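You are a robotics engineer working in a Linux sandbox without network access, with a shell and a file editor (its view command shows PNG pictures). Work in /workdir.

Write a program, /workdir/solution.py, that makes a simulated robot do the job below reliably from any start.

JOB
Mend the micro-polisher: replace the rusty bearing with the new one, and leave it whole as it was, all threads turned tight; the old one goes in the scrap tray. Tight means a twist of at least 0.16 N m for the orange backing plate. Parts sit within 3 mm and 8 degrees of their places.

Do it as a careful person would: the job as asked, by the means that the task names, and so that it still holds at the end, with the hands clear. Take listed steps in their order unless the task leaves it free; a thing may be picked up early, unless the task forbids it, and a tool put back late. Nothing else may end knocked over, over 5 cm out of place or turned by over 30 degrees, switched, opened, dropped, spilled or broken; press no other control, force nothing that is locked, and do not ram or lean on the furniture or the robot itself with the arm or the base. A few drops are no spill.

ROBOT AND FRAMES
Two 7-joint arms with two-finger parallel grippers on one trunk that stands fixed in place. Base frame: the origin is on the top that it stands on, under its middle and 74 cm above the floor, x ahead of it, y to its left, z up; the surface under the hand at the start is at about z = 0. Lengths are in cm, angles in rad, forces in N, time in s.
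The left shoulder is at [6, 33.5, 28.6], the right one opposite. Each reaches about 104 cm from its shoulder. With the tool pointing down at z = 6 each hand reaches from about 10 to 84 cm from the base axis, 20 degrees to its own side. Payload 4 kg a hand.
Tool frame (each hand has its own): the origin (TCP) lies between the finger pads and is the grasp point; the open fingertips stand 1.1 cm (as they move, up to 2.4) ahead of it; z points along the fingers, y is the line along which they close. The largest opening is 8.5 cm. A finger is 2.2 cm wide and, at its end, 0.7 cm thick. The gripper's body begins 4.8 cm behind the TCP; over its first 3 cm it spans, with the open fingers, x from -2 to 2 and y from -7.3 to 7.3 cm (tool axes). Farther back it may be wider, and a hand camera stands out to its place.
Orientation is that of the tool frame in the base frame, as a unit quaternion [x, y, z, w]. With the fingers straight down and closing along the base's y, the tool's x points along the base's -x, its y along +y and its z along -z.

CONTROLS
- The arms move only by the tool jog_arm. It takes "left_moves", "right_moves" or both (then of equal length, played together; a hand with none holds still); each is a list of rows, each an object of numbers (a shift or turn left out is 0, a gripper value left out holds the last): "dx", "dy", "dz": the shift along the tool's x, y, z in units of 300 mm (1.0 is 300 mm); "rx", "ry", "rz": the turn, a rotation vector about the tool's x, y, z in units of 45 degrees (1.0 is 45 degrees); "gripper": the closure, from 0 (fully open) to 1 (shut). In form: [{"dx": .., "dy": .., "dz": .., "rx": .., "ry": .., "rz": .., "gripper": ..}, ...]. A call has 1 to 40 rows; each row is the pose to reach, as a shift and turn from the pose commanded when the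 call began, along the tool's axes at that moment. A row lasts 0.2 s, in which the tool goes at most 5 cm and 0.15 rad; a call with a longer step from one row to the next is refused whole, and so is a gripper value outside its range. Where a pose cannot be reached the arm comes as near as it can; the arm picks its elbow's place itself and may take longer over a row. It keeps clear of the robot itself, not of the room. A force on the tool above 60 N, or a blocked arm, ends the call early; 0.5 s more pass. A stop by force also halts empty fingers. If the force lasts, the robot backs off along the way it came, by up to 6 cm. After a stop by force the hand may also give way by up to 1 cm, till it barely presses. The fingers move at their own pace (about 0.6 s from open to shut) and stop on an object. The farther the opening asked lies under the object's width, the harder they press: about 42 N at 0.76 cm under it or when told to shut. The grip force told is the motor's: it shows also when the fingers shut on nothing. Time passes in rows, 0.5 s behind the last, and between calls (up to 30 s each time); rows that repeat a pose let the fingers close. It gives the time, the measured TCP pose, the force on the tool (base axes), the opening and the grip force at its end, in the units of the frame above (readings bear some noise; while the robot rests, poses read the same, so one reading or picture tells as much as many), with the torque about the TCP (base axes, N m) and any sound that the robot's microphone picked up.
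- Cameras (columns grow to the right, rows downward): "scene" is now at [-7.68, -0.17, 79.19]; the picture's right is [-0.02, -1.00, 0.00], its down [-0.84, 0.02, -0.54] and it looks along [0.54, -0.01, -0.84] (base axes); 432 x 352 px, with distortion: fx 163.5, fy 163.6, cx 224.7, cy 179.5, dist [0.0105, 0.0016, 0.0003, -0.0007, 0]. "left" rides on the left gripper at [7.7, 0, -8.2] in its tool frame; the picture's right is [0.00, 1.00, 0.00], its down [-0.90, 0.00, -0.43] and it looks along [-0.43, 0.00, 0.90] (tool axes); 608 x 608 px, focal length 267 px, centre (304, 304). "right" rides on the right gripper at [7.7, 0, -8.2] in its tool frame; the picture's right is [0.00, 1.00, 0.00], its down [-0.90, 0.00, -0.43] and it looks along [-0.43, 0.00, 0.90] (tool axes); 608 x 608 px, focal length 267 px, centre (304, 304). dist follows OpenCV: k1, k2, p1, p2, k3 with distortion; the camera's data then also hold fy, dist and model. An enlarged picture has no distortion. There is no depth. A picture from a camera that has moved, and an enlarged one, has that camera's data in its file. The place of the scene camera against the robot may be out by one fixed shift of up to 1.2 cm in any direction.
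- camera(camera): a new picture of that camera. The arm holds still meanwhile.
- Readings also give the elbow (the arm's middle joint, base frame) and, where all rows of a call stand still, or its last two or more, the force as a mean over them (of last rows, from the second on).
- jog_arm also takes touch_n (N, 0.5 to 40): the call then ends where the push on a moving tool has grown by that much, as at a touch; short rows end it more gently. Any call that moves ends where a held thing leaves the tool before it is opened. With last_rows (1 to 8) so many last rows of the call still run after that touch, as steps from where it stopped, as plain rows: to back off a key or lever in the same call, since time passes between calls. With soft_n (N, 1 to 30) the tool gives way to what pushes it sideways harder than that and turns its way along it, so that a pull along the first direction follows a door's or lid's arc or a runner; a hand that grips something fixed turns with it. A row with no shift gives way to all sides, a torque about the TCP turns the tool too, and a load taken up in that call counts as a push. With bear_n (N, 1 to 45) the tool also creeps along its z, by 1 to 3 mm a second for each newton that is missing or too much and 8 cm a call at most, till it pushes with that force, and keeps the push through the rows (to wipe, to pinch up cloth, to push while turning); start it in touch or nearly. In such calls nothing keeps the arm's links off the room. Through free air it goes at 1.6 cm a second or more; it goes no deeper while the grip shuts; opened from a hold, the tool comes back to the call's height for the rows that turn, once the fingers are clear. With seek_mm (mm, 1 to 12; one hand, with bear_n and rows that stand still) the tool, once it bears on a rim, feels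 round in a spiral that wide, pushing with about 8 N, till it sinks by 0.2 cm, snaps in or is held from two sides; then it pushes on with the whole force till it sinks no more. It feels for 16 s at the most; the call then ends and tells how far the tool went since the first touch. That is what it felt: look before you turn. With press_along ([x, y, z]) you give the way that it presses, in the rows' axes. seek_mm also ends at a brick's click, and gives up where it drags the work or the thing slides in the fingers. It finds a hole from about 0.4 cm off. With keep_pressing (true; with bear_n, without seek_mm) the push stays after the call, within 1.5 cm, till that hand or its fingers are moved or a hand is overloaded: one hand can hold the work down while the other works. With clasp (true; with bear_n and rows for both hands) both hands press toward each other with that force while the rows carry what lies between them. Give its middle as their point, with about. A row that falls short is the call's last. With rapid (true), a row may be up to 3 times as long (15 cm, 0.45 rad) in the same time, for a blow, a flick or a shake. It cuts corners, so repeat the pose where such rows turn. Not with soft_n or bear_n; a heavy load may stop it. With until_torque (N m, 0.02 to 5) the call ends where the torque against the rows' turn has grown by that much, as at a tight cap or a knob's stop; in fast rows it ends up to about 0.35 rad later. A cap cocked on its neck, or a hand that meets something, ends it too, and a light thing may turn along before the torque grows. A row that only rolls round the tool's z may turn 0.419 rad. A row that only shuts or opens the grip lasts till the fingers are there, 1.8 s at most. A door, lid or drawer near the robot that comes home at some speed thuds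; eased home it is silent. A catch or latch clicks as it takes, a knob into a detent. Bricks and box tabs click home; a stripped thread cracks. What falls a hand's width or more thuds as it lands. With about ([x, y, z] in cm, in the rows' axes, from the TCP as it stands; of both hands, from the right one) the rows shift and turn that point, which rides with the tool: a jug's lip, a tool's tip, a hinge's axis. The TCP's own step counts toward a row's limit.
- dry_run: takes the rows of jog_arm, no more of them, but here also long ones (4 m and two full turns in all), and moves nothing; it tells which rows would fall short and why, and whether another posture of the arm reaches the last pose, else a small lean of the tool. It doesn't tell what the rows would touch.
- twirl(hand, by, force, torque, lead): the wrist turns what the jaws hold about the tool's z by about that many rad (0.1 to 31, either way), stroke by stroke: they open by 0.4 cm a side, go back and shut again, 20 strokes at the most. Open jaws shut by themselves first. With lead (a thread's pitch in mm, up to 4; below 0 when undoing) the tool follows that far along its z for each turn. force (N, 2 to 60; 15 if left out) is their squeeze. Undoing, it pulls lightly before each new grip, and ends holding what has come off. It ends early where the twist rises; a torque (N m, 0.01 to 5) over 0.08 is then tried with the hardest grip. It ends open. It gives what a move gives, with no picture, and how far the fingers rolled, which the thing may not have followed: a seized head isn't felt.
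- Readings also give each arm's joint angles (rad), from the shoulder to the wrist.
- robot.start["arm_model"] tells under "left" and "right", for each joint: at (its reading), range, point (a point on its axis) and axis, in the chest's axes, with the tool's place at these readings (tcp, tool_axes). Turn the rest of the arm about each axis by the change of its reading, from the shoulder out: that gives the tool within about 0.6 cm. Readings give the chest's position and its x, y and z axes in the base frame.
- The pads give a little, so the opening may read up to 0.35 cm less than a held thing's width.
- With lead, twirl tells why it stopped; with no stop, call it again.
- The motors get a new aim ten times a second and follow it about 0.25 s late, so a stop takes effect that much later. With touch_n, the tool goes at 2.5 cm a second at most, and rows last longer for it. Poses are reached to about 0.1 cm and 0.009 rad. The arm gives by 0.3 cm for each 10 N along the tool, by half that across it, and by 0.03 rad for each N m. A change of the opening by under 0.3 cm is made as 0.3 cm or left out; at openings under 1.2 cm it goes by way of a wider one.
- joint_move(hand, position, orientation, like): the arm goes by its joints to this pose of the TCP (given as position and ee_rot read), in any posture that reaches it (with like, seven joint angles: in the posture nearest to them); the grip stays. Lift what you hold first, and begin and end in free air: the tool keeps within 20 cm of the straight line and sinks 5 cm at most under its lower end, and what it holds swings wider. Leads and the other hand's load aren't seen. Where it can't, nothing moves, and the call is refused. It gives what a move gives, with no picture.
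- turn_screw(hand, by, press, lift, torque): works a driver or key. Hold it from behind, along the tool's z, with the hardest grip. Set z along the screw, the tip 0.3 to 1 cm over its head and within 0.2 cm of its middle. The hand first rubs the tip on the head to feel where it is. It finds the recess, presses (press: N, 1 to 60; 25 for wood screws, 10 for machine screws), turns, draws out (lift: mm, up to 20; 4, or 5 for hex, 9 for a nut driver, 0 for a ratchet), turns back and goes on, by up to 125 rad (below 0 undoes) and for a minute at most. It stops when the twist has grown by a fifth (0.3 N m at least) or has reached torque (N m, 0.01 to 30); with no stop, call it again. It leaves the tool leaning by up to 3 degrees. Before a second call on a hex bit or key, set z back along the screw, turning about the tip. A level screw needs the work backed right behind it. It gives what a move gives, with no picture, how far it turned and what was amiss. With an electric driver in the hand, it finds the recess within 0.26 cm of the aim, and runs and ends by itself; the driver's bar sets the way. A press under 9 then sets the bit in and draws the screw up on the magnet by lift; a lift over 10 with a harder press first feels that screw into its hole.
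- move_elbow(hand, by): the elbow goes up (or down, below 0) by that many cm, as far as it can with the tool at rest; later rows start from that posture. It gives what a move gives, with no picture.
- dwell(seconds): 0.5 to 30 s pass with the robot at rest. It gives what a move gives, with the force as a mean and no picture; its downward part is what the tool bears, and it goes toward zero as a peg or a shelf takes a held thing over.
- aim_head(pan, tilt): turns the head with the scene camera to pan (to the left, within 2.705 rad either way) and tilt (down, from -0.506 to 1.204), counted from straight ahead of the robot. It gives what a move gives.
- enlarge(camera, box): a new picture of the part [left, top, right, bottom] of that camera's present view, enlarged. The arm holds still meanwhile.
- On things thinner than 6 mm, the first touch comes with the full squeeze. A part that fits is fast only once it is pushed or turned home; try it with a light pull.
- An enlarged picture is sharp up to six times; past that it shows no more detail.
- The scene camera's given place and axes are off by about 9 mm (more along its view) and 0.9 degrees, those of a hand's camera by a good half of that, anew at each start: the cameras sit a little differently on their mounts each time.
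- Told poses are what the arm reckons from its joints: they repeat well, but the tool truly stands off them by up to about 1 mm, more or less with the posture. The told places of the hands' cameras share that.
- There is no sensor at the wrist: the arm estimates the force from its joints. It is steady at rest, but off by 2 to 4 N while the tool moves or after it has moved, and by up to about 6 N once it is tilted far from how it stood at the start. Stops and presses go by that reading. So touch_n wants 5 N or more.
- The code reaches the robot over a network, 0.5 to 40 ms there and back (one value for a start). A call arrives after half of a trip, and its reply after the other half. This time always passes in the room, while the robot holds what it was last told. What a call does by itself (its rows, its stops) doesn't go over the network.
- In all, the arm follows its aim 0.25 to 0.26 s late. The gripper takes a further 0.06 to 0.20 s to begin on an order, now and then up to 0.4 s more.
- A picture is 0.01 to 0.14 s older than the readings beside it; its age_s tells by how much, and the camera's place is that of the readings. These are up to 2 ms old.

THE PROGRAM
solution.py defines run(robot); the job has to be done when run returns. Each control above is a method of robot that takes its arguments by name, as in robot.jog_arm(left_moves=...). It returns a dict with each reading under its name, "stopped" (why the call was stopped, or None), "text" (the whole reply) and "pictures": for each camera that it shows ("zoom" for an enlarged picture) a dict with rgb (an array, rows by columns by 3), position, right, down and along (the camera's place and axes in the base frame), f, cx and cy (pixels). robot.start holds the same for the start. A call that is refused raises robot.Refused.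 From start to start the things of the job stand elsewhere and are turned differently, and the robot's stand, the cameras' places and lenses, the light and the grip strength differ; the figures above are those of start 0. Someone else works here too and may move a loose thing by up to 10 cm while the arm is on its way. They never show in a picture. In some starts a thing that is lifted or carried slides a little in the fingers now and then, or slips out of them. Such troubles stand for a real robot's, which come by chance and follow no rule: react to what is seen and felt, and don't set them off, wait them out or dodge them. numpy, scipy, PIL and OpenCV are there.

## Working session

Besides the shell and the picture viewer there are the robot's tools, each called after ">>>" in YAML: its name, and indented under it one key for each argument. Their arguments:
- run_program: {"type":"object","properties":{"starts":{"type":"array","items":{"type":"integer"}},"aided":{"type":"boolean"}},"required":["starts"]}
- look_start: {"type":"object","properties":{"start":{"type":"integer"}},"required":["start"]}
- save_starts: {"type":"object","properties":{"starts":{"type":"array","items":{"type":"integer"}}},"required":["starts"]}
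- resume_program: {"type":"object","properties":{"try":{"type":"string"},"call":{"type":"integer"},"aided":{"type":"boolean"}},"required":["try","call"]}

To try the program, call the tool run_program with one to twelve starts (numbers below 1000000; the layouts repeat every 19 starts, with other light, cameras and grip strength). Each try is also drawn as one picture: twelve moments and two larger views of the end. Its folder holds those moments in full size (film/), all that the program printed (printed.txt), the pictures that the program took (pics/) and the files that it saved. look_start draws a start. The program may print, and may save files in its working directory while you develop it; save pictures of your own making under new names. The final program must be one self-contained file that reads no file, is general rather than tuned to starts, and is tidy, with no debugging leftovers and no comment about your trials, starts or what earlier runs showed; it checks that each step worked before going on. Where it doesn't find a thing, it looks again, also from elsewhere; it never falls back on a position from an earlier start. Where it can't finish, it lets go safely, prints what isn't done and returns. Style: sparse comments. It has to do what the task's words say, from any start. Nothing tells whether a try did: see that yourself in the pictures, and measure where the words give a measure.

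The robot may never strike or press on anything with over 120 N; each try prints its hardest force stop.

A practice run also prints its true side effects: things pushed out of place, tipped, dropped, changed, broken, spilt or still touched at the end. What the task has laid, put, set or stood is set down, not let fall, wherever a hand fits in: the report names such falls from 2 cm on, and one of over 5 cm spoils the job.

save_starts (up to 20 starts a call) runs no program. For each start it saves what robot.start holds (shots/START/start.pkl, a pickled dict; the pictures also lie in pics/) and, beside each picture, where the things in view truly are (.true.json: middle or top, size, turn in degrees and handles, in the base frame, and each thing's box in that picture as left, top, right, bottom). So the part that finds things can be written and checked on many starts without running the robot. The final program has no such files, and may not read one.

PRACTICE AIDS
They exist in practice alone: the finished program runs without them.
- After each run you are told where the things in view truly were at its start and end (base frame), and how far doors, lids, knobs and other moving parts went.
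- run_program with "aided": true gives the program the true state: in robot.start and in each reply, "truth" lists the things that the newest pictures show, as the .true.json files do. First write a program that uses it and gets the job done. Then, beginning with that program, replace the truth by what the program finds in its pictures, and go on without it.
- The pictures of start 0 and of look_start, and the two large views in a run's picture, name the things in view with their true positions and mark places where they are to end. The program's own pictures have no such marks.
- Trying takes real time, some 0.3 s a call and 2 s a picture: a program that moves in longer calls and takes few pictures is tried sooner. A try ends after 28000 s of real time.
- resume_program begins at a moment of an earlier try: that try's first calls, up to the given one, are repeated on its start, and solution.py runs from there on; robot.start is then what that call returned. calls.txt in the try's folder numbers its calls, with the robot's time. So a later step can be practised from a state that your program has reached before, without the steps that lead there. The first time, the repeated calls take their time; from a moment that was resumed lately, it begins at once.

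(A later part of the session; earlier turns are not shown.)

```bash
cd /workdir && cat src/d_job.py
```

```text
LOW = 3.6
TRAVEL = 20.0
SWING = 38.0
TRAY_FLOOR = 0.4
BARREL_RADIUS = 2.6
STRADDLE = 2.4
LIGHT, FIRM = 20.0, 42.0
LINKS = 11
POLE = np.array([[-5.0, 0.0, z, 6.0] for z in range(0, 85, 6)])
OVERVIEWS = [(42, 18), (28, 16), (56, 14), (36, 30), (22, 8)]
HEADINGS = np.arange(24) * np.pi / 12
STROKE = 2.2
PITCH = 0.125
FAST = (PAD, PLATE, SEAL, OLD, NEW)
PRESS = {NEW: 44, SEAL: 35, PAD: 30}


def hand_spheres(pos, rot, opening):
    half = opening / 2
    fingers = [(0, side * y, z, r) for y, z, r in ((half + 0.3, fingertip(opening) - 1.1, 1.1), (half + 1.2, -2.0, 1.6),
                                                   (2.6 + 0.33 * opening, -6.3, 2.0)) for side in (-1, 1)]
    spheres = np.array(fingers + [(7.7, 0, -10, 3.2)] + [(0, 0, -z, 4.0) for z in (10, 15, 20, 25)])
    return np.c_[pos + rot.apply(spheres[:, :3]), spheres[:, 3]]


def link_spheres(shoulder, elbow, wrist):
    points = np.r_[np.linspace(shoulder, elbow, 8)[3:], np.linspace(elbow, wrist, 7)[1:]]
    return np.c_[points, np.full(len(points), 4.7)]


def gap(some, others):
    return (np.linalg.norm(some[:, None, :3] - others[:, :3], axis=2) - some[:, None, 3] - others[:, 3]).min()


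def whole_arm(hand, joints, opening):
    tcp, tool, points = hand.arm.forward(joints)
    return np.r_[hand_spheres(tcp, Rot.from_matrix(tool), opening), link_spheres(*points[1:6:2])]


def wing_offset(part, yaw, heading):
    """From a part's axis to the point midway between the fingers that hold it."""
    across = unit(heading + np.pi / 2)
    return part.winged * np.sign(across @ unit(yaw)) * (WING - part.radius) / 2 * across


class Job:
    def __init__(self, robot):
        self.robot = robot
        self.hands = [Hand(robot, 'left'), Hand(robot, 'right')]
        self.holder, self.worker = self.hands
        self.fitted = [TIP, OLD] + STACK[::-1]
        self.lying = {}
        self.table = None
        self.holding = self.tight = self.scrapped = False
        self.wing_in_hand = 0.0

    # Finding things and room

    def survey(self):
        views = [View(hand.first_picture, hand.camera_error) for hand in self.hands if not hand.calibrated]
        for hand in self.hands:
            hand.rise(HIGH)
        for count, (x, y) in enumerate(OVERVIEWS):
            for hand in self.hands:
                hand.swing(np.array([x, hand.arm.side * y, HIGH]), upright(-hand.arm.side * 0.3, 0.35))
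            views += [hand.look() for hand in self.hands]
            if count:
                table = Table(views)
                found = [table.find(BODY, turns=True), table.find(SCRAP_TRAY), table.find(PARTS_TRAY)]
                log('survey', *found)  #DEV
                if min(score for _, _, score in found) > 0.55:
                    break
        else:
            if min(score for _, _, score in found) < 0.4:
                raise Trouble('the polisher or a tray was not found')
        (self.spindle, self.yaw, _), (self.scrap, _, _), (tray, _, _) = found
        if self.table is None:
            self.table, self.lying[NEW] = table, tray
            table.map_room(self.spindle, self.yaw)
        for hand, view in zip(self.hands, views[-2:]):
            hand.wood = wood_colour(view)
            self.rest(hand)

    def fixtures(self, without=None):
        body = [[*(self.spindle - back * unit(self.yaw)), 3.0, 3.4] for back in np.linspace(0, 20.5, 9)]
        stack = [[*self.spindle, z, 2.7] for z in (7, 10, 13)]
        parts = [[*place, 0.8, part.extent] for part, place in self.lying.items()
                 if part is not without]
        return np.array(body + stack + parts)

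    def clearance(self, hand, pos, heading, opening, obstacles):
        """The least gap round a hand and its arm at an upright pose; below 0 also where it cannot reach."""
        arm, wrist = hand.arm, pos + hand.arm.wrist * UP
        span = np.linalg.norm(wrist - arm.shoulder)
        spheres = np.r_[hand_spheres(pos, upright(heading), opening), link_spheres(arm.shoulder, arm.elbow(wrist), wrist)]
        return min(gap(spheres, np.r_[obstacles, POLE]), self.table.gap(spheres), span - 23.0,
                   arm.upper + arm.fore - 1.5 - span, 10 * (2.6 - abs(wrap(heading - arm.azimuth(pos)))))

    def other_arm(self, hand):
        other = self.hands[hand is self.hands[0]]
        return whole_arm(other, other.joints, other.opening)

    def best_heading(self, hand, pos, opening, obstacles, headings=HEADINGS, liking=None):
        """The heading with the most room, and that room."""
        liked = hand.heading if liking is None else liking
        gaps = np.array([self.clearance(hand, pos, heading, opening, obstacles) for heading in headings])
        fingers = np.array([[pos[:2] + side * (opening / 2 + 0.5) * unit(heading + np.pi / 2) for side in (-1, 1)]
                            for heading in headings])
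        bare = np.minimum(self.table.read(self.table.room, fingers).min(1), 1.5)
        best = np.argmax(np.minimum(gaps, 3.0) + 0.5 * bare - 0.2 * abs(wrap(np.array(headings) - liked)))
        return wrap(headings[best]), gaps[best]

    def parking(self, part, hands, blocked=()):
        """A bare spot near the spindle that the given hands can work at, and its cost."""
        places = GRID[::2, ::2].reshape(-1, 2)
        room = self.table.read(self.table.room, places)
        fixtures = np.r_[self.fixtures(part), np.reshape(blocked, (-1, 4))]
        apart = (np.linalg.norm(places[:, None] - fixtures[:, :2], axis=2) - fixtures[:, 3]).min(1) - part.extent
        span = np.linalg.norm(places - hands[0].arm.shoulder[:2], axis=1)
        costs = (np.linalg.norm(places - self.spindle, axis=1) + 3 * np.maximum(6.5 + part.extent - room, 0)
                 + 4 * np.maximum(5 - apart, 0) + 3 * np.maximum(span - 60, 0))
        usable = (room > part.extent + 2.0) & (apart > 2.0) & (span > 27) & (span < 70)
        best, least = None, np.inf
        for k in np.argsort(np.where(usable, costs, np.inf))[:usable.sum()]:
            if costs[k] > least:
                break
            gaps = []
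            for hand in hands:
                obstacles = np.r_[fixtures, self.holder_arm] if hand is self.worker else fixtures
                gaps.append(self.clearance(hand, at(places[k], part.reach), self.liking(hand, places[k]),
                                           part.width + 2.0, obstacles))
            if self.worker in hands and min(gaps) > 0.8:
                gaps += [self.clearance(self.worker, at(on_way, TRAVEL), self.heading, part.width, self.holder_arm)
                         for on_way in np.linspace(places[k], self.spindle, 4)[:3]]
            cost = costs[k] + 4 * max(3.0 - min(gaps), 0)
            if min(gaps) > 0.8 and cost < least:
                best, least = places[k], cost
        return best, least

    def liking(self, hand, place):
        return self.heading if hand is self.worker else hand.arm.azimuth(place)

    def hold_pose(self, lean, roll):
        """Fingertips astride the barrel's top, leaning toward the tail and rolled about the barrel's axis."""
        along = at(unit(self.yaw), 0)
        rolled = Rot.from_rotvec(roll * along)
        rot = rolled * upright(self.yaw + np.pi, -lean)
        axis = at(self.spindle, BARREL_RADIUS) - (12.4 - 9.4 * lean) * along
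        touch = axis + rolled.apply(UP) * np.sqrt(BARREL_RADIUS ** 2 - STRADDLE ** 2 / 4)
        return touch - rot.apply([1.1, 0, fingertip(STRADDLE)]), rot

    def plan_hold(self):
        """Choose the holder's pose and the worker's heading; tells how much room they leave."""
        holder, worker, options = self.holder, self.worker, []
        for roll, lean in product((0.0, -0.25, 0.25, -0.5, 0.5), (0.45, 0.3, 0.15)):
            joints, miss = holder.arm.posture(*self.hold_pose(lean, roll))
            spheres = whole_arm(holder, joints, STRADDLE)
            flaw = 30 * miss + 2 * abs(roll) + 3 * max(1.0 - self.table.gap(spheres), 0)
            options.append((flaw, (lean, roll), spheres))
            if flaw < 2 * abs(roll) + 0.5:
                break
        flaw, self.tilts, self.holder_arm = min(options, key=lambda option: option[0])
        pos, links = at(self.spindle, 9.0), self.holder_arm[LINKS:]
        headings = self.yaw + np.array([-1.57, -1.3, -1.05, 1.05, 1.3, 1.57])
        self.heading, room = self.best_heading(worker, pos, 4.6, links, headings, worker.arm.azimuth(pos))
        room = min(room, self.clearance(worker, at(self.spindle, TRAVEL), self.heading, 4.6, links))
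        log('plan', holder.name, 'holds', self.tilts, 'flaw %.2f room %.1f' % (flaw, room), 'heading', self.heading)  #DEV
        return 3 * min(room, 3.0) + min(room, 8.0) - flaw

    def room_at(self, hand, place, holding=False):
        obstacles = np.r_[self.fixtures(NEW), self.holder_arm] if holding else self.fixtures(NEW)
        return self.best_heading(hand, at(place, 3.0), 5.0, obstacles)[1]

    def runner(self, place):
        """The hand for an errand while the polisher is not held: the worker, unless it lacks the room."""
        return max((self.worker, self.holder), key=lambda hand: min(self.room_at(hand, place), 1.0))

    def plan(self, holder, worker):
        """Adopt a division of the work and tell how good it is."""
        self.holder, self.worker = holder, worker
        merit, lying = self.plan_hold(), dict(self.lying)
        relayed = [part for part, place in ((NEW, lying[NEW]), (OLD, self.scrap)) if self.room_at(worker, place, True) < 1.5]
        for part in relayed + STACK:
            place, cost = self.parking(part, [worker])
            merit -= 0.05 * min(cost, 150.0)
            if place is not None:
                self.lying[part] = place
        log('plan merit', merit, [part.name for part in relayed])  #DEV
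        self.trial = dict(self.lying)  #DEV
        self.lying = lying
        return merit - 2 * len(relayed)

    def share_work(self):
        self.plan(*max([self.hands, self.hands[::-1]], key=lambda pair: self.plan(*pair)))

    # Getting about

    def rest(self, hand):
        hand.rise(SWING)
        hand.grip(OPEN)
        hand.swing(np.array([48.0, hand.arm.side * 35.0, 58.0]), upright(0.0, 0.9))

    def travel(self, hand, place, heading):
        rot = upright(heading)
        goal = hand.arm.within_reach(at(place, TRAVEL), rot)
        if hand.pos[2] > TRAVEL + 5:
            hand.swing(at(place, SWING), rot)
        else:
            hand.rise(TRAVEL)
            other = self.other_arm(hand)
            tight = min(self.clearance(hand, p, direction(r.apply([1, 0, 0])), hand.opening, other)
                        for p, r in hand.path(goal, rot, 4.0))
            if tight < 1.0 and np.linalg.norm(hand.pos - goal) > 6:
                log('detour', tight)  #DEV
                if self.holding:
                    hand.move(at(self.spindle, TRAVEL), upright(self.heading))
                else:
                    hand.rise(SWING)
                    hand.swing(at(place, SWING), rot)
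        hand.move(goal, rot)

    def calibrate(self, hand):
        """Find the camera's mounting error, and the spindle, from several views of the pad; False if that fails."""
        seen = []
        facing = hand.arm.azimuth(self.spindle)
        centre = at(self.spindle, PAD.top)
        self.travel(hand, self.spindle, facing)
        for turn, back, side, height in ((0, 0, 0, 16), (-1.1, 0, 0, 5), (0, 5, 3, 8), (1.1, 0, 0, 5), (0, 0, -2, 5)):
            heading = facing + turn
            pos = centre + at(side * unit(heading + np.pi / 2) - back * unit(heading), height)
            hand.move(hand.arm.within_reach(pos, upright(heading)), upright(heading))
            view = hand.look(centre, 5.0)
            sighting = locate(view, PAD, centre, 2.0, depth=0.8)
            log('cal', sighting, true('pad'))  #DEV
            if sighting.score < 0.3:
                break
            seen.append((view, sighting.pos))
        self.rest(hand)
        if len(seen) < 5:
            return False

        def misfit(unknown):
            rows = [(View(view.picture, unknown[:6]).project(at(unknown[6:], PAD.top)) - view.project(pos))
                    * np.linalg.norm(pos - view.pos) / view.f / 0.04 for view, pos in seen]
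            return np.r_[np.concatenate(rows), unknown[:3] / 0.4, unknown[3:6] / 0.008]

        fit = least_squares(misfit, np.r_[np.zeros(6), self.spindle], x_scale=[1, 1, 1, 0.03, 0.03, 0.03, 1, 1])
        log('calibrated', hand.name, fit.x[:3], fit.x[3:6] * 57.3, fit.x[6:], fit.fun)  #DEV
        if abs(fit.fun[:10]).max() > 4:
            return False
        hand.camera_error, self.spindle, hand.calibrated = fit.x[:6], fit.x[6:], True
        return True

    # Holding the polisher

    def take_hold(self):
        """Set the holder's fingertips on the barrel; False unless the polisher is where it was seen."""
        holder = self.holder
        pos, rot = self.hold_pose(*self.tilts)
        holder.grip(STRADDLE)
        holder.swing(at(pos, SWING), rot)
        holder.move(at(pos, TRAVEL), rot)
        self.holding = True
        if holder.feel(pos + 1.4 * UP, 0.6, 12) and not holder.feel(pos - UP, 0.2, 7):
            if abs(holder.pos[2] - pos[2]) < 0.7 and self.bear_down(LIGHT) and self.find_spindle():
                return True
        self.let_go()
        return False

    def bear_down(self, force):
        """Have the holder press straight down; False if it is not on the barrel."""
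        holder = self.holder
        level = self.hold_pose(*self.tilts)[0][2]
        holder.push(np.zeros(3), 1)
        for _ in range(6):
            excess = holder.force - force * UP
            if abs(excess).max() < 5 or abs(holder.pos[2] - level) > 0.8:
                break
            holder.push(np.clip(excess * [0.018, 0.018, 0.033], -1.0, 1.0))
        return holder.force[2] > force - 8 and abs(holder.pos[2] - level) < 0.8

    def find_spindle(self):
        self.travel(self.worker, self.spindle, self.heading)
        return self.inspect(self.fitted[-1], settled=True) is not None

    def keep_hold(self, force):
        for _ in range(3):
            if (self.holding or self.take_hold()) and self.bear_down(force):
                return
            self.let_go()
            self.survey()
            self.plan_hold()
            self.find_spindle()
            self.rest(self.worker)
        raise Trouble('the polisher could not be held down')

    def let_go(self):
        self.rest(self.worker)
        if self.holding:
            self.holder.push(4.0 * UP, 8)
            self.holding = False
        self.rest(self.holder)

    def set_up(self):
        for _ in range(4):
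            self.survey()
            self.share_work()
            if not self.calibrate(self.worker):
                continue
            if self.room_at(self.worker, self.lying[NEW], True) < 1.5:
                hand = self.runner(self.lying[NEW])
                if not (hand.calibrated or self.calibrate(hand)):
                    continue
                self.hand_over(hand, NEW)
< truncated lines 315-441 >
...nd):
        """Carry the held old bearing low over the scrap tray's rim, set it down and see that it is there."""
        for _ in range(4):
            obstacles = np.r_[self.fixtures(), self.other_arm(hand)]
            heading, room = self.best_heading(hand, at(self.scrap, 3.0), 4.6, obstacles)
            if room < (1.5 if self.holding else -1.0) or not hand.holds():
                break
            side = self.beside_scrap(hand, heading, obstacles)
            self.travel(hand, side, heading)
            place, _, score = Table([hand.look()]).find(SCRAP_TRAY)
            log('scrap', side, place, score, true('scrap'))  #DEV
            if score < 0.4 or not hand.holds():
                break
            moved, self.scrap = np.linalg.norm(place - self.scrap), place
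            if moved > 2.0:
                continue
            hand.move(at(side, TRAY_FLOOR + OLD.reach + LOW))
            if hand.holds() and self.set_down(hand, OLD, place, TRAY_FLOOR):
                hand.rise(OLD.height + 6.0)
                seen = self.sight(hand, OLD, place)
                self.scrapped = seen is not None and seen.pos[2] > OLD.height + TRAY_FLOOR / 2
                break
        return self.scrapped

    def lay_aside(self, hand):
        if hand.held is not OLD:
            return self.park(hand)
        return self.discard(hand) or OLD in self.lying or hand.holds() and self.park(hand, self.runner(self.scrap))

    def take(self, hand, part):
        """Get a part that is not fitted into the hand, even if it has fallen back onto the spindle."""
        nearby = self.holding and np.linalg.norm(self.lying[part] - self.spindle) < 4.0
        if nearby and self.draw_off(part, settled=False) or self.pick(hand, part):
            del self.lying[part]
            return True
        return False

    def bring(self, hand, part, deliver):
        """Deliver a part, picking it up first, and again whenever it gets lost on the way."""
        for _ in range(8):
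            if not hand.holds():
                self.lying.setdefault(part, (hand.pos if hand.dropped is None else hand.dropped)[:2])
                log('take', part.name, self.lying[part])  #DEV
            if hand.holds() or self.take(hand, part):
                if deliver():
                    return
            elif self.holding:
                self.fetch(part)
            else:
                break
        raise Trouble(f'the {part.name} could not be brought to its place')

    def hand_over(self, hand, part):
        """Put a part where the worker can get at it while the polisher is held."""
        self.bring(hand, part, partial(self.park, hand, self.worker))
        self.rest(hand)

    def fetch(self, part):
        """Leave the polisher to get a part that has strayed out of the worker's room."""
        self.let_go()
        try:
            self.hand_over(self.worker, part)
        except Trouble:
            self.rest(self.worker)
            self.hand_over(self.holder, part)
        self.keep_hold(LIGHT)

    # The spindle

    def inspect(self, part, settled=False):
        """Measure the spindle afresh and find where on it the uppermost part sits; None if it is not there."""
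        hand = self.worker
        mark = TIP if part.top <= TIP.top else part if settled else None
        for lift in (3.5, 6.0):
            hand.move(at(self.spindle, max(part.top, TIP.top) + lift))
            view = hand.look(at(self.spindle, max(part.top, 9.5)), 3.5)
            if mark:
                seen = locate(view, mark, at(self.spindle, mark.top), 0.9, step=0.05)
                log('mark', mark.name, seen)  #DEV
                if seen.score > 0.42:
                    self.spindle = seen.pos[:2]
            tops = np.arange(part.top, max(part.seat, TIP.top) + part.height + 0.4, 0.8)
            seen = max((locate(view, part, at(self.spindle, top), 0.6, yaw=self.yaw, turn=0.3) for top in tops),
                       key=lambda sighting: sighting.score)
            if part is not PAD:
                ray = seen.pos - view.pos
                seen.pos = view.pos + ray * ((self.spindle - view.pos[:2]) @ ray[:2]) / (ray[:2] @ ray[:2])
            dev_seen('inspect', view, part, seen)  #DEV
            if seen.score > 0.33 and seen.pos[2] > part.top - 0.5:
                return seen
        return None

    def stroke_range(self):
        """The heading from which a clockwise stroke has the most room."""
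        hand, pos = self.worker, at(self.spindle, 14.0)
        starts = hand.arm.azimuth(pos) + STROKE / 2 + np.linspace(-0.9, 0.9, 7)
        room = [min(self.clearance(hand, pos, start - turn, 6.2, self.other_arm(hand))
                    for turn in np.linspace(0, STROKE, 9)) for start in starts]
        return starts[np.argmax(np.minimum(room, 3.0) - 0.1 * abs(starts - starts[3]))]

    def regrip(self, pos, heading):
        """Let the plate go, turn back to a heading and grip it again."""
        hand = self.worker
        hand.grip(6.4)
        hand.move(pos, upright(heading))
        hand.grip(0)
        return hand.holds()

    def unscrew(self, settled):
        hand = self.worker
        pos, start = at(self.spindle, PLATE.seat + PLATE.reach + 0.2), self.stroke_range() - STROKE
        hand.grip(6.6)
        hand.move(pos + 3.0 * UP, upright(start))
        if not (self.close_on(hand, PLATE, pos) and self.bear_down(FIRM)):
            return False
        for count in range(24):
            hand.turn(STROKE, 0.15, PITCH)
            if (count >= 11 or not settled) and hand.slide(hand.aim[0] + 1.4 * UP, stride=0.12, touch_n=7):
                return hand.holds()
            if not (hand.holds() and self.regrip(pos, start)):
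                break
        return False

    def pull_off(self, part, seen):
        """Draw a part off in short stages, so that a slip is noticed before the fingers drag the spindle."""
        hand = self.worker
        level = part.seat if part is PAD else max(seen.pos[2] - part.height, part.seat)
        deeper = min(level - part.seat, part.inset - 0.1)
        pos = at(self.spindle + wing_offset(part, seen.yaw, self.heading), level + part.reach - deeper)
        clear = max(TIP.top, part.seat) + part.reach + 1.5
        hand.grip(min(part.width + 1.6, OPEN))
        hand.move(at(pos, clear), upright(self.heading), within=0.12)
        if not self.close_on(hand, part, pos, squeeze=2.5):
            return False
        self.wing_in_hand = wrap(seen.yaw - self.heading)
        if part in FAST and not self.bear_down(FIRM):
            return False
        twist = max((-0.45, 0.45), key=lambda turn: self.clearance(hand, pos, self.heading + turn, part.width,
                                                                   self.holder_arm[LINKS:]))
        stage = 1.2 if part in (OLD, NEW, SEAL) else 3.0
        while hand.holds() and hand.pos[2] < clear:
            height = hand.pos[2]
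            binding = part in (OLD, NEW) and height < clear - 2.5
            finished = hand.wiggle(twist) if binding else hand.push(stage * UP, int(stage / 0.3))
            if not finished or hand.pos[2] < height + 0.05:
                return False
        return hand.holds()

    def draw_off(self, part, settled):
        """Get the uppermost part off the spindle and into the hand; False if it is not on the spindle."""
        hand = self.worker
        for _ in range(5):
            self.keep_hold(FIRM if part in FAST else LIGHT)
            self.travel(hand, self.spindle, self.heading)
            seen = self.inspect(part, settled)
            if seen is None:
                return False
            if part.winged and settled and abs(wrap(seen.yaw - self.yaw)) < 0.07:
                self.yaw = seen.yaw
            if self.unscrew(settled) if part is PLATE else self.pull_off(part, seen):
                return True
            hand.release(part)
            hand.move(at(hand.pos, max(part.top, TIP.top) + 3.5))
            settled = False
        raise Trouble(f'the {part.name} does not come off')

    def take_off(self, part, settled=True):
        if not self.draw_off(part, settled):
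            self.lying[part] = self.spindle
        self.fitted.remove(part)
        self.bring(self.worker, part, partial(self.lay_aside, self.worker))

    def present(self, part):
        """Bring the held part over the spindle; gives the TCP's offset from its underside, or None."""
        hand = self.worker
        heading = self.yaw - self.wing_in_hand if part.winged else self.stroke_range() if part is PLATE else self.heading
        offset = at(wing_offset(part, self.yaw, heading), part.reach)
        self.travel(hand, self.spindle + offset[:2], heading)
        if not hand.holds():
            return None
        top = hand.pos - offset + part.height * UP
        view = hand.look(top, part.radius + 1.8)
        seen = locate(view, part, top, 0.8, depth=0.8, yaw=self.yaw, turn=0.2, tilt=0.25)
        dev_seen('held', view, part, seen)  #DEV
        log('offset', hand.pos - seen.pos + part.height * UP - offset, 'true', true(part.name) and hand.pos - true(part.name)[0] + part.height / 2 * UP - offset)  #DEV
        if part is PAD or seen.score < 0.3:
            return offset
        ray = seen.pos - view.pos
        return hand.pos - (view.pos + ray * (top[2] - view.pos[2]) / ray[2]) + part.height * UP

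    def put_on(self, part):
        hand = self.worker
        offset = self.present(part)
        if offset is None:
            return False
        over = at(self.spindle, 0) + offset
        hand.move(over + (max(TIP.top, part.seat) + 1.2) * UP, within=0.08)
        if not hand.holds():
            return False
        hand.slide(over + (part.seat - 0.3) * UP, stride=0.2, touch_n=5)
        log('rests at', hand.pos[2] - offset[2])  #DEV
        if part is not PAD and hand.pos[2] > over[2] + TIP.top - 0.3 and hand.holds():
            hand.jog([STILL] * 4, bear_n=10, seek_mm=6)
            log('sought', hand.pos - offset, DEV['r']['text'][:400])  #DEV
            if hand.pos[2] > over[2] + TIP.top - 0.3 and hand.holds():
                self.park(hand)
                return False
        if part is PLATE:
            self.tight = self.screw_tight()
        elif hand.holds():
            hand.jog([STILL] * 15, bear_n=PRESS[part] if part in (NEW, SEAL) else 12)
            log('pressed to', hand.pos[2] - offset[2])  #DEV
        hand.release(part)
        return True

    def press_home(self, part, top):
        """Press on the part's top with a fingertip on either side of the spindle."""
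        hand, opening = self.worker, 2.2 if part is PAD else 1.5
        hand.move(at(self.spindle, top + fingertip(opening) + 1.2))
        hand.grip(opening)
        hand.slide(at(self.spindle, part.top + fingertip(opening) - 0.2), stride=0.2, touch_n=5)
        log('touches', hand.pos[2] - fingertip(opening))  #DEV
        for _ in range(5):
            height = hand.pos[2]
            hand.jog([STILL] * 12, bear_n=PRESS.get(part, 20))
            log('pressed', hand.pos[2] - fingertip(opening))  #DEV
            if hand.pos[2] < part.top + fingertip(opening) + 0.05 or hand.pos[2] > height - 0.05:
                break
        hand.push(1.5 * UP)
        hand.release(part)

    def tighten(self):
        """Add twist in small steps; True once the plate bears well over the torque that counts as tight."""
        hand = self.worker
        if self.bear_down(FIRM):
            for _ in range(12):
                hand.turn(-0.02, 0.02, 0.0)
                if abs(hand.twist) > 0.6:
                    return True
        return False

    def screw_tight(self):
        """Turn the held plate on; True if it came tight, and only after the whole length of its thread."""
        hand = self.worker
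        start, pos = hand.heading, at(self.spindle, PLATE.seat + PLATE.reach + 0.25)
        self.bear_down(FIRM)
        for count in range(24):
            options = {'bear_n': 6} if count < 3 else {}
            if not hand.turn(-STROKE, 0.15 if count < 9 else 0.1, PITCH, until_torque=0.45, **options) and self.tighten():
                return count >= 8
            if not self.regrip(pos, start):
                break
        return False

    def fit(self, part):
        """Put a part on the spindle and see it seated; one that sits amiss comes off for another try."""
        for leeway in (0.2, 0.22, 0.25, 0.3):
            if part in self.fitted:
                self.take_off(part, settled=False)
            self.bring(self.worker, part, partial(self.put_on, part))
            seen = self.inspect(part, settled=part is PLATE and self.tight)
            for count in range(2):
                if seen and part is not PLATE and (seen.pos[2] > part.top + 0.2 or part in PRESS and not count):
                    self.press_home(part, max(seen.pos[2], part.top))
                    seen = self.inspect(part)
            if seen is None:
                self.lying[part] = self.spindle
                continue
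            self.fitted.append(part)
            seated = np.linalg.norm(seen.pos[:2] - self.spindle) < leeway and seen.pos[2] < part.top + leeway
            if seated and abs(wrap(seen.yaw - self.yaw)) < 0.08 and (part is not PLATE or self.tight):
                return
        raise Trouble(f'the {part.name} does not seat')

    def scrap_old(self):
        self.let_go()
        if not self.scrapped:
            hand = self.runner(self.scrap)
            if not hand.calibrated:
                self.calibrate(hand)
            self.bring(hand, OLD, partial(self.discard, hand))
            self.rest(hand)

    def steps(self):
        return ([('hold the polisher down', self.set_up)]
                + [(f'take off the {part.name}', partial(self.take_off, part)) for part in STACK + [OLD]]
                + [(f'fit the {part.name}', partial(self.fit, part)) for part in [NEW] + STACK[::-1]]
                + [('leave the rusty bearing in the scrap tray, hands clear', self.scrap_old)])

    def give_up(self):
        """Set down what is held and draw both hands back."""
        for hand in (self.worker, self.holder):
            with suppress(Trouble, self.robot.Refused):
                if hand.holds() and (hand.pos[2] > TRAVEL - 1 or np.linalg.norm(hand.pos[:2] - self.spindle) > 2):
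                    self.park(hand)
            with suppress(Trouble, self.robot.Refused):
                if hand is self.worker or not self.holding:
                    hand.grip(min(hand.opening + 1.6, OPEN))
                self.rest(hand)


def run(robot):
    job = Job(robot)
    steps = job.steps()
    for index, (name, step) in enumerate(steps):
        try:
            log('===', name)  #DEV
            step()
        except (Trouble, robot.Refused) as trouble:
            log('TROUBLE', traceback.format_exc())  #DEV
            job.give_up()
            print(f'Stopped: {trouble}. Not done: ' + '; '.join(name for name, _ in steps[index:]) + '.')
            return
```

```bash
cd /workdir && sed -n 308,446p src/d_job.py
```

```text
            if not self.calibrate(self.worker):
                continue
            if self.room_at(self.worker, self.lying[NEW], True) < 1.5:
                hand = self.runner(self.lying[NEW])
                if not (hand.calibrated or self.calibrate(hand)):
                    continue
                self.hand_over(hand, NEW)
            if self.take_hold():
                return
        raise Trouble('the polisher could not be held down')

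    # Loose parts

    def search(self, hand, part):
        """Places where a part may lie: its last one, then the best matches in views from around there."""
        last = self.lying[part]
        yield last
        tried = []
        for offset in [np.zeros(2)] * 2 + [reach * unit(k * np.pi / 2 + reach) for reach in (10, 20) for k in range(4)]:
            over = at(last + offset, TRAVEL)
            liking = hand.heading + (2.0 if tried and not offset.any() else 0.0)
            heading, room = self.best_heading(hand, over, hand.opening, self.other_arm(hand), liking=liking)
            if room < 0.5:
                continue
            self.travel(hand, over[:2], heading)
            centre = at(over, part.height)
            view = hand.look(centre, 14.0)
            known = [place for other, place in self.lying.items() if other is not part]
            for _ in range(2):
                seen = locate(view, part, centre, 13.0, step=0.13,
                              favour=colour_favour(view, part, hand.wood, known + tried))
                dev_seen('search', view, part, seen)  #DEV
                tried.append(seen.pos[:2])
                if seen.score > 0.3:
                    yield seen.pos[:2]

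    def sight(self, hand, part, place):
        """A close look for a part that stands on the top or in a tray; None if it is not there."""
        view = hand.look(at(place, part.height), part.radius + 3.0)
        seen = locate(view, part, at(place, part.height), 2.2, turn=np.pi, favour=colour_favour(view, part, hand.wood))
        around = at(seen.pos, TRAY_FLOOR) + arc(part.extent + 1.4, 0, 0, np.pi, 36)[:, :3]
        masks = colour_masks(view, hand.wood)
        floor = TRAY_FLOOR if view.sample(masks['teal'] + masks['red'], around[None]).mean() > 0.6 else 0.0
        ray = seen.pos - view.pos
        seen = locate(view, part, seen.pos + ray * floor / ray[2], 0.2, yaw=seen.yaw, turn=0.1, step=0.05)
        dev_seen('sight', view, part, seen)  #DEV
        return seen if seen.score > 0.4 else None

    def grasp_heading(self, hand, part, place, yaw=None):
        headings = HEADINGS
        if yaw is not None and part.winged:
            headings = [yaw + turn for turn in wrap(self.heading - self.yaw) + HEADINGS if abs(np.sin(turn)) > 0.85
                        and self.clearance(self.worker, at(self.spindle, 11.0), self.yaw + turn, 4.6,
                                           self.holder_arm[LINKS:]) > 0] or [yaw + self.heading - self.yaw]
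        obstacles = np.r_[self.fixtures(part), self.other_arm(hand)]
        return self.best_heading(hand, at(place, 2.8), part.width + 2.0, obstacles, headings, self.liking(hand, place))

    def pick(self, hand, part):
        """Take a loose part off the top or out of its tray; False if it is not found within reach."""
        for _ in range(6):
            hand.grip(min(part.width + 2.0, OPEN))
            for place in self.search(hand, part):
                heading, room = self.grasp_heading(hand, part, place)
                if room < -1.0:
                    continue
                self.travel(hand, place, heading)
                hand.move(at(place, part.height + 6.0))
                seen = self.sight(hand, part, place)
                if seen:
                    break
            else:
                return False
            place = self.lying[part] = seen.pos[:2]
            heading, _ = self.grasp_heading(hand, part, place, seen.yaw)
            pos = at(place + wing_offset(part, seen.yaw, heading), seen.pos[2] - part.height + part.reach)
            hand.move(at(pos, part.height + 6.0), upright(heading), within=0.12)
            if self.close_on(hand, part, pos):
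                self.wing_in_hand = wrap(seen.yaw - heading)
                hand.slide(pos + 3.0 * UP, stride=0.7)
                if hand.holds():
                    return True
            hand.release(part)
            hand.rise(part.height + 6.0)
        return False

    def close_on(self, hand, part, pos, squeeze=4.0):
        if not hand.feel(pos + 0.1 * UP, 0.5, 9) and hand.pos[2] > pos[2] + 0.3:
            return False
        hand.slide(pos)
        hand.grip(squeeze if part is PAD else 0)
        hand.held, hand.dropped = part, None
        return hand.holds()

    def set_down(self, hand, part, place, floor=0.0):
        """Lower the held part till it touches and let it go; False if it is lost or something is in the way."""
        level = floor + part.reach
        hand.move(at(place, level + LOW))
        if hand.holds() and hand.feel(at(place, level + 1.0), 0.5, 9):
            hand.slide(at(place, level - 0.45), stride=0.15, touch_n=5)
        if not hand.holds():
            return False
        if hand.pos[2] > level + 1.2:
            hand.rise(TRAVEL)
            return False
        self.lying[part] = place - wing_offset(part, hand.heading + self.wing_in_hand, hand.heading)
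        hand.release(part)
        hand.rise(level + LOW)
        return True

    def park(self, hand, taker=None):
        """Put the held part on a bare spot that its next taker can reach; False if it slips out on the way."""
        part, blocked = hand.held, []
        for _ in range(4):
            place, _ = self.parking(part, [hand] if taker in (None, hand) else [taker, hand], blocked)
            if place is None:
                break
            self.travel(hand, place, self.liking(hand, place))
            if hand.holds() and self.set_down(hand, part, place):
                return True
            if not hand.holds():
                return False
            blocked.append([*place, 1.0, 4.0])
        raise Trouble(f'there is no room to put the {part.name} down')

    def beside_scrap(self, hand, heading, obstacles):
        """The nearest free place next to the scrap tray from which the camera sees it."""
        sides = [self.scrap - reach * unit(heading + turn) for reach in (9.5, 12.0) for turn in np.linspace(-1.8, 1.8, 9)]
        free = [side for side in sides if all(
            self.clearance(hand, at(place, TRAY_FLOOR + OLD.reach + LOW), heading, OLD.width, obstacles) > 1.0
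            for place in np.linspace(side, self.scrap, 4)[:3])]
        return min(free, key=lambda side: np.linalg.norm(side - hand.pos[:2]) + np.linalg.norm(side - self.scrap),
                   default=self.scrap)

    def discard(self, hand):
        """Carry the held old bearing low over the scrap tray's rim, set it down and see that it is there."""
        for _ in range(4):
            obstacles = np.r_[self.fixtures(), self.other_arm(hand)]
            heading, room = self.best_heading(hand, at(self.scrap, 3.0), 4.6, obstacles)
            if room < (1.5 if self.holding else -1.0) or not hand.holds():
```

```bash
cd /workdir && cat src/b_survey.py src/c_parts.py src/z_dev.py; cat tmp/ed.py tmp/sec.sh
```

```text
CELL = 0.5
TALLEST = 27.0
GRID = np.stack(np.meshgrid(np.arange(-10, 96, CELL), np.arange(-62, 62, CELL), indexing='ij'), -1)
WOOD = np.array([200.0, 165.0, 115.0])
HUES = {'wood': (36, 22, 0.24), 'purple': (305, 42, 0.1), 'red': (357, 16, 0.33), 'teal': (182, 28, 0.2),
        'yellow': (58, 12, 0.4), 'blue': (226, 25, 0.2), 'rust': (14, 14, 0.3)}


def wood_colour(view):
    pixels = view.rgb[::4, ::4].reshape(-1, 3).astype(float)
    red, green, blue = pixels.T
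    warm = (green > 1.12 * blue) & (red > 0.95 * green) & (red < 1.5 * green) & (red > 50)
    return np.median(pixels[warm], axis=0) if warm.sum() > 200 else WOOD


def colour_masks(view, wood):
    """Masks by colour name, with the colours balanced on how this camera shows the wooden top."""
    balanced = cv2.GaussianBlur(view.rgb * (WOOD / wood / 255).astype(np.float32), (0, 0), 0.8)
    hue, saturation, value = cv2.split(cv2.cvtColor(balanced, cv2.COLOR_RGB2HSV))
    masks = {name: (abs((hue - middle + 180) % 360 - 180) < width) & (saturation > least) & (value > 0.25)
             for name, (middle, width, least) in HUES.items()}
    masks['wood'] = cv2.morphologyEx(np.uint8(masks['wood'] & (value > 0.45)), cv2.MORPH_OPEN, np.ones((11, 11)))
    masks['dark'] = (saturation < 0.35) & (value < 0.55)
    masks['pale'] = (saturation < 0.24) & (value > 0.45)
    masks['brass'] = (masks['wood'] == 0) & (value > 0.7) | (saturation > 0.55) & (abs(hue - 45) < 15)
    return {name: mask.astype(np.float32) for name, mask in masks.items()}


def overview_masks(view):
    """The colour masks of a whole picture; 'seen' is the part of it that the fingers leave free."""
    rows, columns = np.indices(view.rgb.shape[:2]) / len(view.rgb)
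    seen = np.float32((rows < 0.58) | ((abs(columns - 0.5) < 0.16) & (rows < 0.82)))
    return dict({name: mask * seen for name, mask in colour_masks(view, wood_colour(view)).items()}, seen=seen)


def patch(u0, u1, v0, v1):
    """Points that fill a rectangle and its mirror image across the u axis."""
    u, v = np.meshgrid(np.arange(u0, u1 + 0.01, 0.4), np.arange(v0, v1 + 0.01, 0.4))
    return np.r_[np.c_[u.ravel(), v.ravel()], np.c_[u.ravel(), -v.ravel()]]


def annulus(inner, outer):
    points = patch(-outer, outer, 0.2, outer)
    radii = np.linalg.norm(points, axis=1)
    return points[(radii >= inner) & (radii <= outer)]


# Templates: (colour, height, points round the thing's own origin, weight).
BODY = [('purple', 4.0, patch(-12.8, -4.0, 0.2, 2.6), 0.3), ('purple', 4.0, patch(-23.0, -19.4, 0.2, 2.6), 0.2),
        ('purple', 4.0, patch(-18.4, -14.0, 0.2, 2.6), -0.2), ('purple', 4.0, patch(-23.0, -4.0, 3.4, 4.6), -0.3),
        ('wood', 0.0, patch(-22.0, -6.0, 5.0, 6.2), 0.3), ('yellow', 15.2, annulus(0, 2.6), 0.2)]
SCRAP_TRAY = [('red', 1.2, annulus(0, 5.6), 1.0), ('red', 1.2, annulus(7.0, 9.0), -0.6)]
PARTS_TRAY = [('teal', 0.8, annulus(2.4, 4.8), 1.0), ('teal', 1.5, annulus(0, 1.2), -0.2),
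              ('teal', 0.8, annulus(6.4, 8.4), -0.8)]


class Table:
    """What the hand cameras' overviews show, laid onto a grid over the top."""

    def __init__(self, views):
        self.views = [(view, overview_masks(view)) for view in views]
        self.layers = {}

    def map_room(self, spindle, yaw):
        """Per cell, the distance to anything but bare wood (room) and to anything that may be tall (headroom)."""
        along, across = (GRID - spindle) @ unit(yaw), (GRID - spindle) @ unit(yaw + np.pi / 2)
        polisher = (abs(along + 9.8) < 15.0) & (abs(across) < 4.5)
        bare = polisher | (self.count('wood', 0.0) > 1.5) | (self.share('wood', 0.0) > 0.6)
        low = cv2.dilate(np.uint8((self.share('red', 1.2) > 0.4) | (self.share('teal', 1.0) > 0.4)), np.ones((5, 5))) > 0
        self.room, self.headroom = (
            CELL * cv2.distanceTransform(cv2.morphologyEx(np.uint8(free), cv2.MORPH_CLOSE, np.ones((4, 4))), cv2.DIST_L2, 5)
            for free in (bare & ~low, bare | low))

    def gap(self, spheres):
        """The least gap between spheres (x, y, z, radius) and whatever may stand tall."""
        heights = spheres[:, 2]
        return (np.maximum(self.read(self.headroom, spheres) + 0.2 * heights, heights - TALLEST) - spheres[:, 3]).min()

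    def count(self, colour, z):
        if (colour, z) not in self.layers:
            points = np.dstack([GRID, np.full(GRID.shape[:2], z)])
            self.layers[colour, z] = sum(view.sample(masks[colour], points) for view, masks in self.views)
        return self.layers[colour, z]

    def share(self, colour, z):
        return self.count(colour, z) / np.maximum(self.count('seen', z), 1)

    @staticmethod
    def read(layer, points):
        cells = ((np.asarray(points)[..., :2] - GRID[0, 0]) / CELL).astype(np.float32)
        flat = cells.reshape(-1, cells.shape[-2] if cells.ndim > 1 else 1, 2)
        return cv2.remap(layer, flat[..., 1], flat[..., 0], cv2.INTER_LINEAR).reshape(cells.shape[:-1])

    def match(self, template, places, yaw):
        turn = np.array([unit(yaw), unit(yaw + np.pi / 2)])
        return sum(weight * self.read(self.share(colour, z), places[:, None] + points @ turn).mean(1)
                   for colour, z, points, weight in template)

    def find(self, template, turns=False):
        """The best match of a template: place, yaw and score."""
        colour, z, points, _ = template[0]
        seeds = GRID[::2, ::2][self.share(colour, z)[::2, ::2] > 0.4]
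        if not len(seeds):
            return None, 0.0, 0.0
        middle = points.mean(0)[0]
        yaws, centres, step = np.arange(0, 2 * np.pi, 0.12) if turns else [0.0], seeds, 0.25
        if not turns:
            centres = np.r_[seeds, seeds + [2.0, 0.0]]
        for spread in (0.025, 0.008, None):
            scores = np.array([self.match(template, centres - middle * unit(yaw), yaw) for yaw in yaws])
            best = np.unravel_index(scores.argmax(), scores.shape)
            yaw, centre = yaws[best[0]], centres[best[1]]
            if spread:
                yaws = yaw + spread * np.arange(-4, 5) if turns else [0.0]
                centres = centre + step * np.array(list(product(range(-4, 5), repeat=2)))
                step /= 2.5
        return centre - middle * unit(yaw), wrap(yaw), scores.max()


@dataclass(eq=False)
class Part:
    name: str
    radius: float
    height: float
    seat: float         # height of its underside on the polisher
    rings: tuple        # radii of the circles seen on its top
    wall: float         # how far its outer wall reaches down
    inset: float        # fingertips above its underside when gripped
    width: float        # the opening that holds it
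    colour: str
    winged: bool = False

    @property
    def top(self):
        return self.seat + self.height

    @property
    def extent(self):
        return WING if self.winged else self.radius

    @property
    def reach(self):
        """The height of the TCP above its underside when gripped."""
        return self.inset + fingertip(self.width)


PAD = Part('foam pad', 2.68, 2.0, 13.2, (2.59,), 0.96, 0.2, 5.3, 'yellow')
PLATE = Part('backing plate', 2.56, 2.6, 10.6, (2.43, 2.57), 1.0, 1.2, 5.1, 'dark')
SPACER = Part('spacer', 1.1, 1.0, 9.5, (1.1, 0.64), 0.9, 0.2, 2.2, 'pale')
WEIGHT = Part('counterweight', 1.35, 1.1, 8.4, (1.35, 0.55), 1.1, 0.2, 3.8, 'brass', winged=True)
SEAL = Part('dust seal', 1.7, 0.9, 7.5, (1.68, 0.54), 0.8, 0.15, 3.4, 'blue')
COVER = Part('bearing cover', 2.15, 1.4, 6.1, (2.11, 0.55), 1.35, 0.3, 4.28, 'pale')
OLD = Part('rusty bearing', 1.5, 1.4, 5.6, (1.49, 1.22, 0.62), 1.3, 0.6, 3.0, 'rust')
NEW = Part('new bearing', 1.5, 1.4, 5.6, (1.49, 1.22, 0.62), 1.3, 0.6, 2.92, 'red')
TIP = Part('spindle', 0.5, 0.0, 11.6, (0.29,), 1.25, 0.0, 1.0, 'pale')
STACK = [PAD, PLATE, SPACER, WEIGHT, SEAL, COVER]
WING, WING_SPAN = 2.39, 1.07


@dataclass
class Sighting:
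    pos: np.ndarray     # middle of the top face
    yaw: float
    tilt: float
    score: float


def arc(radius, z, middle, span, count):
    angles = middle + span * (np.arange(count) * 2 + 1 - count) / count
    cos, sin, zero = np.cos(angles), np.sin(angles), np.zeros(count)
    return np.c_[radius * cos, radius * sin, zero + z, -sin, cos, zero]


def outline(part, facing):
    """Edge points with their directions, for a camera that stands toward `facing`."""
    if part.winged:
        foot = WING * np.cos(WING_SPAN)
        chord = [[foot, side * v, 0, 0, 1, 0] for side in (-1, 1) for v in np.linspace(1.1, 2.0, 8)]
        return np.r_[arc(part.rings[0], 0, np.pi, 2.3, 28), arc(part.rings[1], 0, 0, np.pi, 20),
                     arc(WING, 0, 0, WING_SPAN, 20), chord]
    rings = [arc(r, 0, 0, np.pi, 40 if r == part.rings[0] else 24) for r in part.rings]
    return np.concatenate(rings + [arc(part.radius, -part.wall, facing, 1.2, 12)])


def edge_field(view, blur):
    """Per pixel, the edge's doubled angle as a vector whose length levels off with the contrast."""
    smooth = cv2.GaussianBlur(view.rgb.astype(np.float32), (0, 0), blur)
    gx, gy = (cv2.Sobel(smooth, cv2.CV_32F, *order, scale=blur * 2.5 / 8) for order in ((1, 0), (0, 1)))
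    xx, yy, xy = (gx * gx).sum(2), (gy * gy).sum(2), (gx * gy).sum(2)
    size = np.sqrt(xx + yy) + 1e-3
    return np.dstack([yy - xx, -2 * xy]) / (size * (size + 25))[..., None]


def edge_score(view, field, edges, places):
    """How well the edges, shifted to each of the places, follow the picture's edges."""
    scores = []
    for some in np.array_split(places, 1 + len(places) // 4000):
        points = some[:, None] + edges[:, :3]
        way = view.project(points + 0.01 * edges[:, 3:]) - view.project(points)
        u, v = way[..., 0], way[..., 1]
        found = view.sample(field, points)
        scores.append(((found[..., 0] * (u * u - v * v) + found[..., 1] * 2 * u * v) / (u * u + v * v + 1e-12)).mean(1))
    return np.concatenate(scores)


def locate(view, part, guess, reach, depth=0.0, yaw=0.0, turn=0.0, tilt=0.0, step=0.1, favour=None):
    """Fit a part's outline within `reach` and `depth` of a guess, `turn` of a yaw and `tilt` of level."""
    if part.winged and reach > 1.0:
        hub = locate(view, replace(part, winged=False), guess, reach, step=step, favour=favour)
        guess, reach, favour = hub.pos, 0.2, None
    sight = view.pos - guess
    ahead = at(unit(direction(sight)), 0)
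    across = np.cross(UP, ahead)
    axes = np.array([ahead, across, sight / sight[2]])
    spans = np.array([reach, reach, depth, turn if part.winged else 0.0, tilt])
    steps = step * np.array([1.0, 1.0, 5.0, 1.0, 1.5])
    counts, best = np.ceil(spans / steps).astype(int), np.zeros(5)
    while True:
        field = edge_field(view, max(1.1, 0.6 * steps[0] * view.f / np.linalg.norm(sight)))
        ranges = [b + s * np.arange(-n, n + 1) for b, s, n in zip(best, steps, counts)]
        shifts = np.stack(np.meshgrid(*ranges[:3], indexing='ij'), -1).reshape(-1, 3)
        places = guess + shifts @ axes
        bonus, favour, score = favour(places) if favour else 0.0, None, -np.inf
        for spin, lean in product(*ranges[3:]):
            rot = Rot.from_rotvec(lean * across) * Rot.from_euler('z', yaw + spin)
            edges = rot.apply(outline(part, direction(sight) - yaw - spin).reshape(-1, 3)).reshape(-1, 6)
            scores = edge_score(view, field, edges, places)
            k = np.argmax(scores + bonus)
            if (scores + bonus)[k] > score:
                score, quality, best = (scores + bonus)[k], scores[k], np.r_[shifts[k], spin, lean]
        if steps[0] < 0.015:
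            return Sighting(guess + best[:3] @ axes, wrap(yaw + best[3]), best[4], quality)
        steps, counts = steps / 2.2, 3 * (spans > 0)


def colour_favour(view, part, wood, avoid=()):
    """A bonus for places that show the part's colour, and a bar on places near those to avoid."""
    mask = colour_masks(view, wood)[part.colour]
    face = arc(0.7 * part.radius, 0, 0, np.pi, 12)[:, :3]

    def favour(places):
        bonus = np.concatenate([0.25 * view.sample(mask, some[:, None] + face).mean(1)
                                for some in np.array_split(places, 1 + len(places) // 20000)])
        for place in avoid:
            bonus[np.linalg.norm(places[:, :2] - place, axis=1) < 1.5] = -1.0
        return bonus

    return favour


import pickle, time as _time, traceback
DEV = dict(truth={}, t=0, n=0, calls=0)
np.set_printoptions(precision=2, suppress=True, linewidth=220)
def _out(s):
    with open('log.txt', 'a') as f: f.write(s + '\n')
def log(*a): _out('# ' + ' '.join(('%.3f' % x if isinstance(x, (float, np.floating)) else str(x)) for x in a).replace('np.float64', '').replace('array', ''))
Sighting.__repr__ = lambda s: '%s yaw %.1f tilt %.1f sc %.2f' % (s.pos, np.degrees(s.yaw), np.degrees(s.tilt), s.score)
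def dev_read(h, r):
    if r is not DEV.get('r') and r is not h.robot.start: DEV['calls'] += 1
    DEV['t'] = r.get('time', DEV['t']); DEV['r'] = r
    if r.get('pictures'):
        for t in r.get('truth') or []: DEV['truth'][t['name']] = dict(t, when=DEV['t'])
    for l in r.get('text', '').split('\n'):
        if any(w in l for w in ('sound', 'crack', 'thud', 'click', 'microphone')): log('TEXT', l)
def dev_jog(h, steps, o):
    _out('%4d %s %.0f %s %s-> %s h%.2f j7 %.2f el %s F%s T%.2f op %.2f/%.0f %s' % (DEV['calls'], h.name[0], DEV['t'], steps if isinstance(steps, str) else 'n%d' % len(steps), ''.join('%s=%s ' % (k[:5], v) for k, v in o.items() if k != 'press_along'), h.pos, h.heading, h.roll, np.round(DEV['r'][h.name + '_elbow']).astype(int), h.force.round(1), h.twist, h.opening, h.grip_force, (h.stopped or '').replace('stopped in row', 'row').replace('the force on the tool changed', 'TOUCH')[:45]) + other(h))
def other(h):
    j = DEV.get('job')
    if not j or not j.holding or h is j.holder: return ''
    r, n = DEV['r'], j.holder.name
    return ' | z%.2f F%.0f' % (r[n + '_position'][2], r[n + '_contact_force'][2])
def true(name):
    for k, t in DEV['truth'].items():
        if name in k and 'goal' not in k and t['when'] >= DEV['t'] - 0.5: return np.array(t.get('centre') or t.get('top')), t.get('yaw'), t.get('tilt')
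def dev_seen(tag, view, part, seen):
    t = true(part.name); d = ''
    if t:
        c = t[0] + [0, 0, part.height / 2] - (at(0.53 * unit(np.radians(t[1])), 0) if part.winged else 0)
        d = 'err %s true yaw %s tilt %s' % (seen.pos - c, t[1], t[2])
    log(tag, DEV['calls'], part.name, seen, d)
    DEV['n'] += 1
    pickle.dump(dict(tag=tag, t=DEV['t'], picture={k: v for k, v in view.picture.items() if k != 'rgb'}, call=DEV['calls'], pos=view.pos, axes=view.axes, part=part.name, seen=(seen.pos, seen.yaw, seen.tilt, seen.score), true=t, wood=DEV.get('job') and DEV['job'].worker.wood), open('seen.pkl', 'ab'))
def dev_truth(job, name):
    pass
_run = run
def run(robot):
    _init = Job.__init__
    def init(self, r): _init(self, r); DEV['job'] = self
    Job.__init__ = init
    try: _run(robot)
    except Exception:
        log(traceback.format_exc()); raise
def sub(path, pairs):
    s=open(path).read()
    for a,b in pairs:
        assert s.count(a)==1,(s.count(a),a)
        s=s.replace(a,b)
    open(path,'w').write(s)
def between(path,a,b):
    s=open(path).read(); i=s.index(a); return s[i:s.index(b,i)]
A='/workdir/src/a_core.py'; B='/workdir/src/b_survey.py'; C='/workdir/src/c_parts.py'; D='/workdir/src/d_job.py'
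#!/bin/bash
# sec.sh RUN from to [width]
awk "/=== $2/,/=== $3/" /workdir/runs/$1/log.txt | sed 's/el \[[^]]*\] //; s/ j7 [-0-9.]*//; s/ yaw 0.0 tilt 0.0//; s/ ((left|right) hand)//; s/by as much as was.*|/|/' | cut -c1-${4:-130}
```

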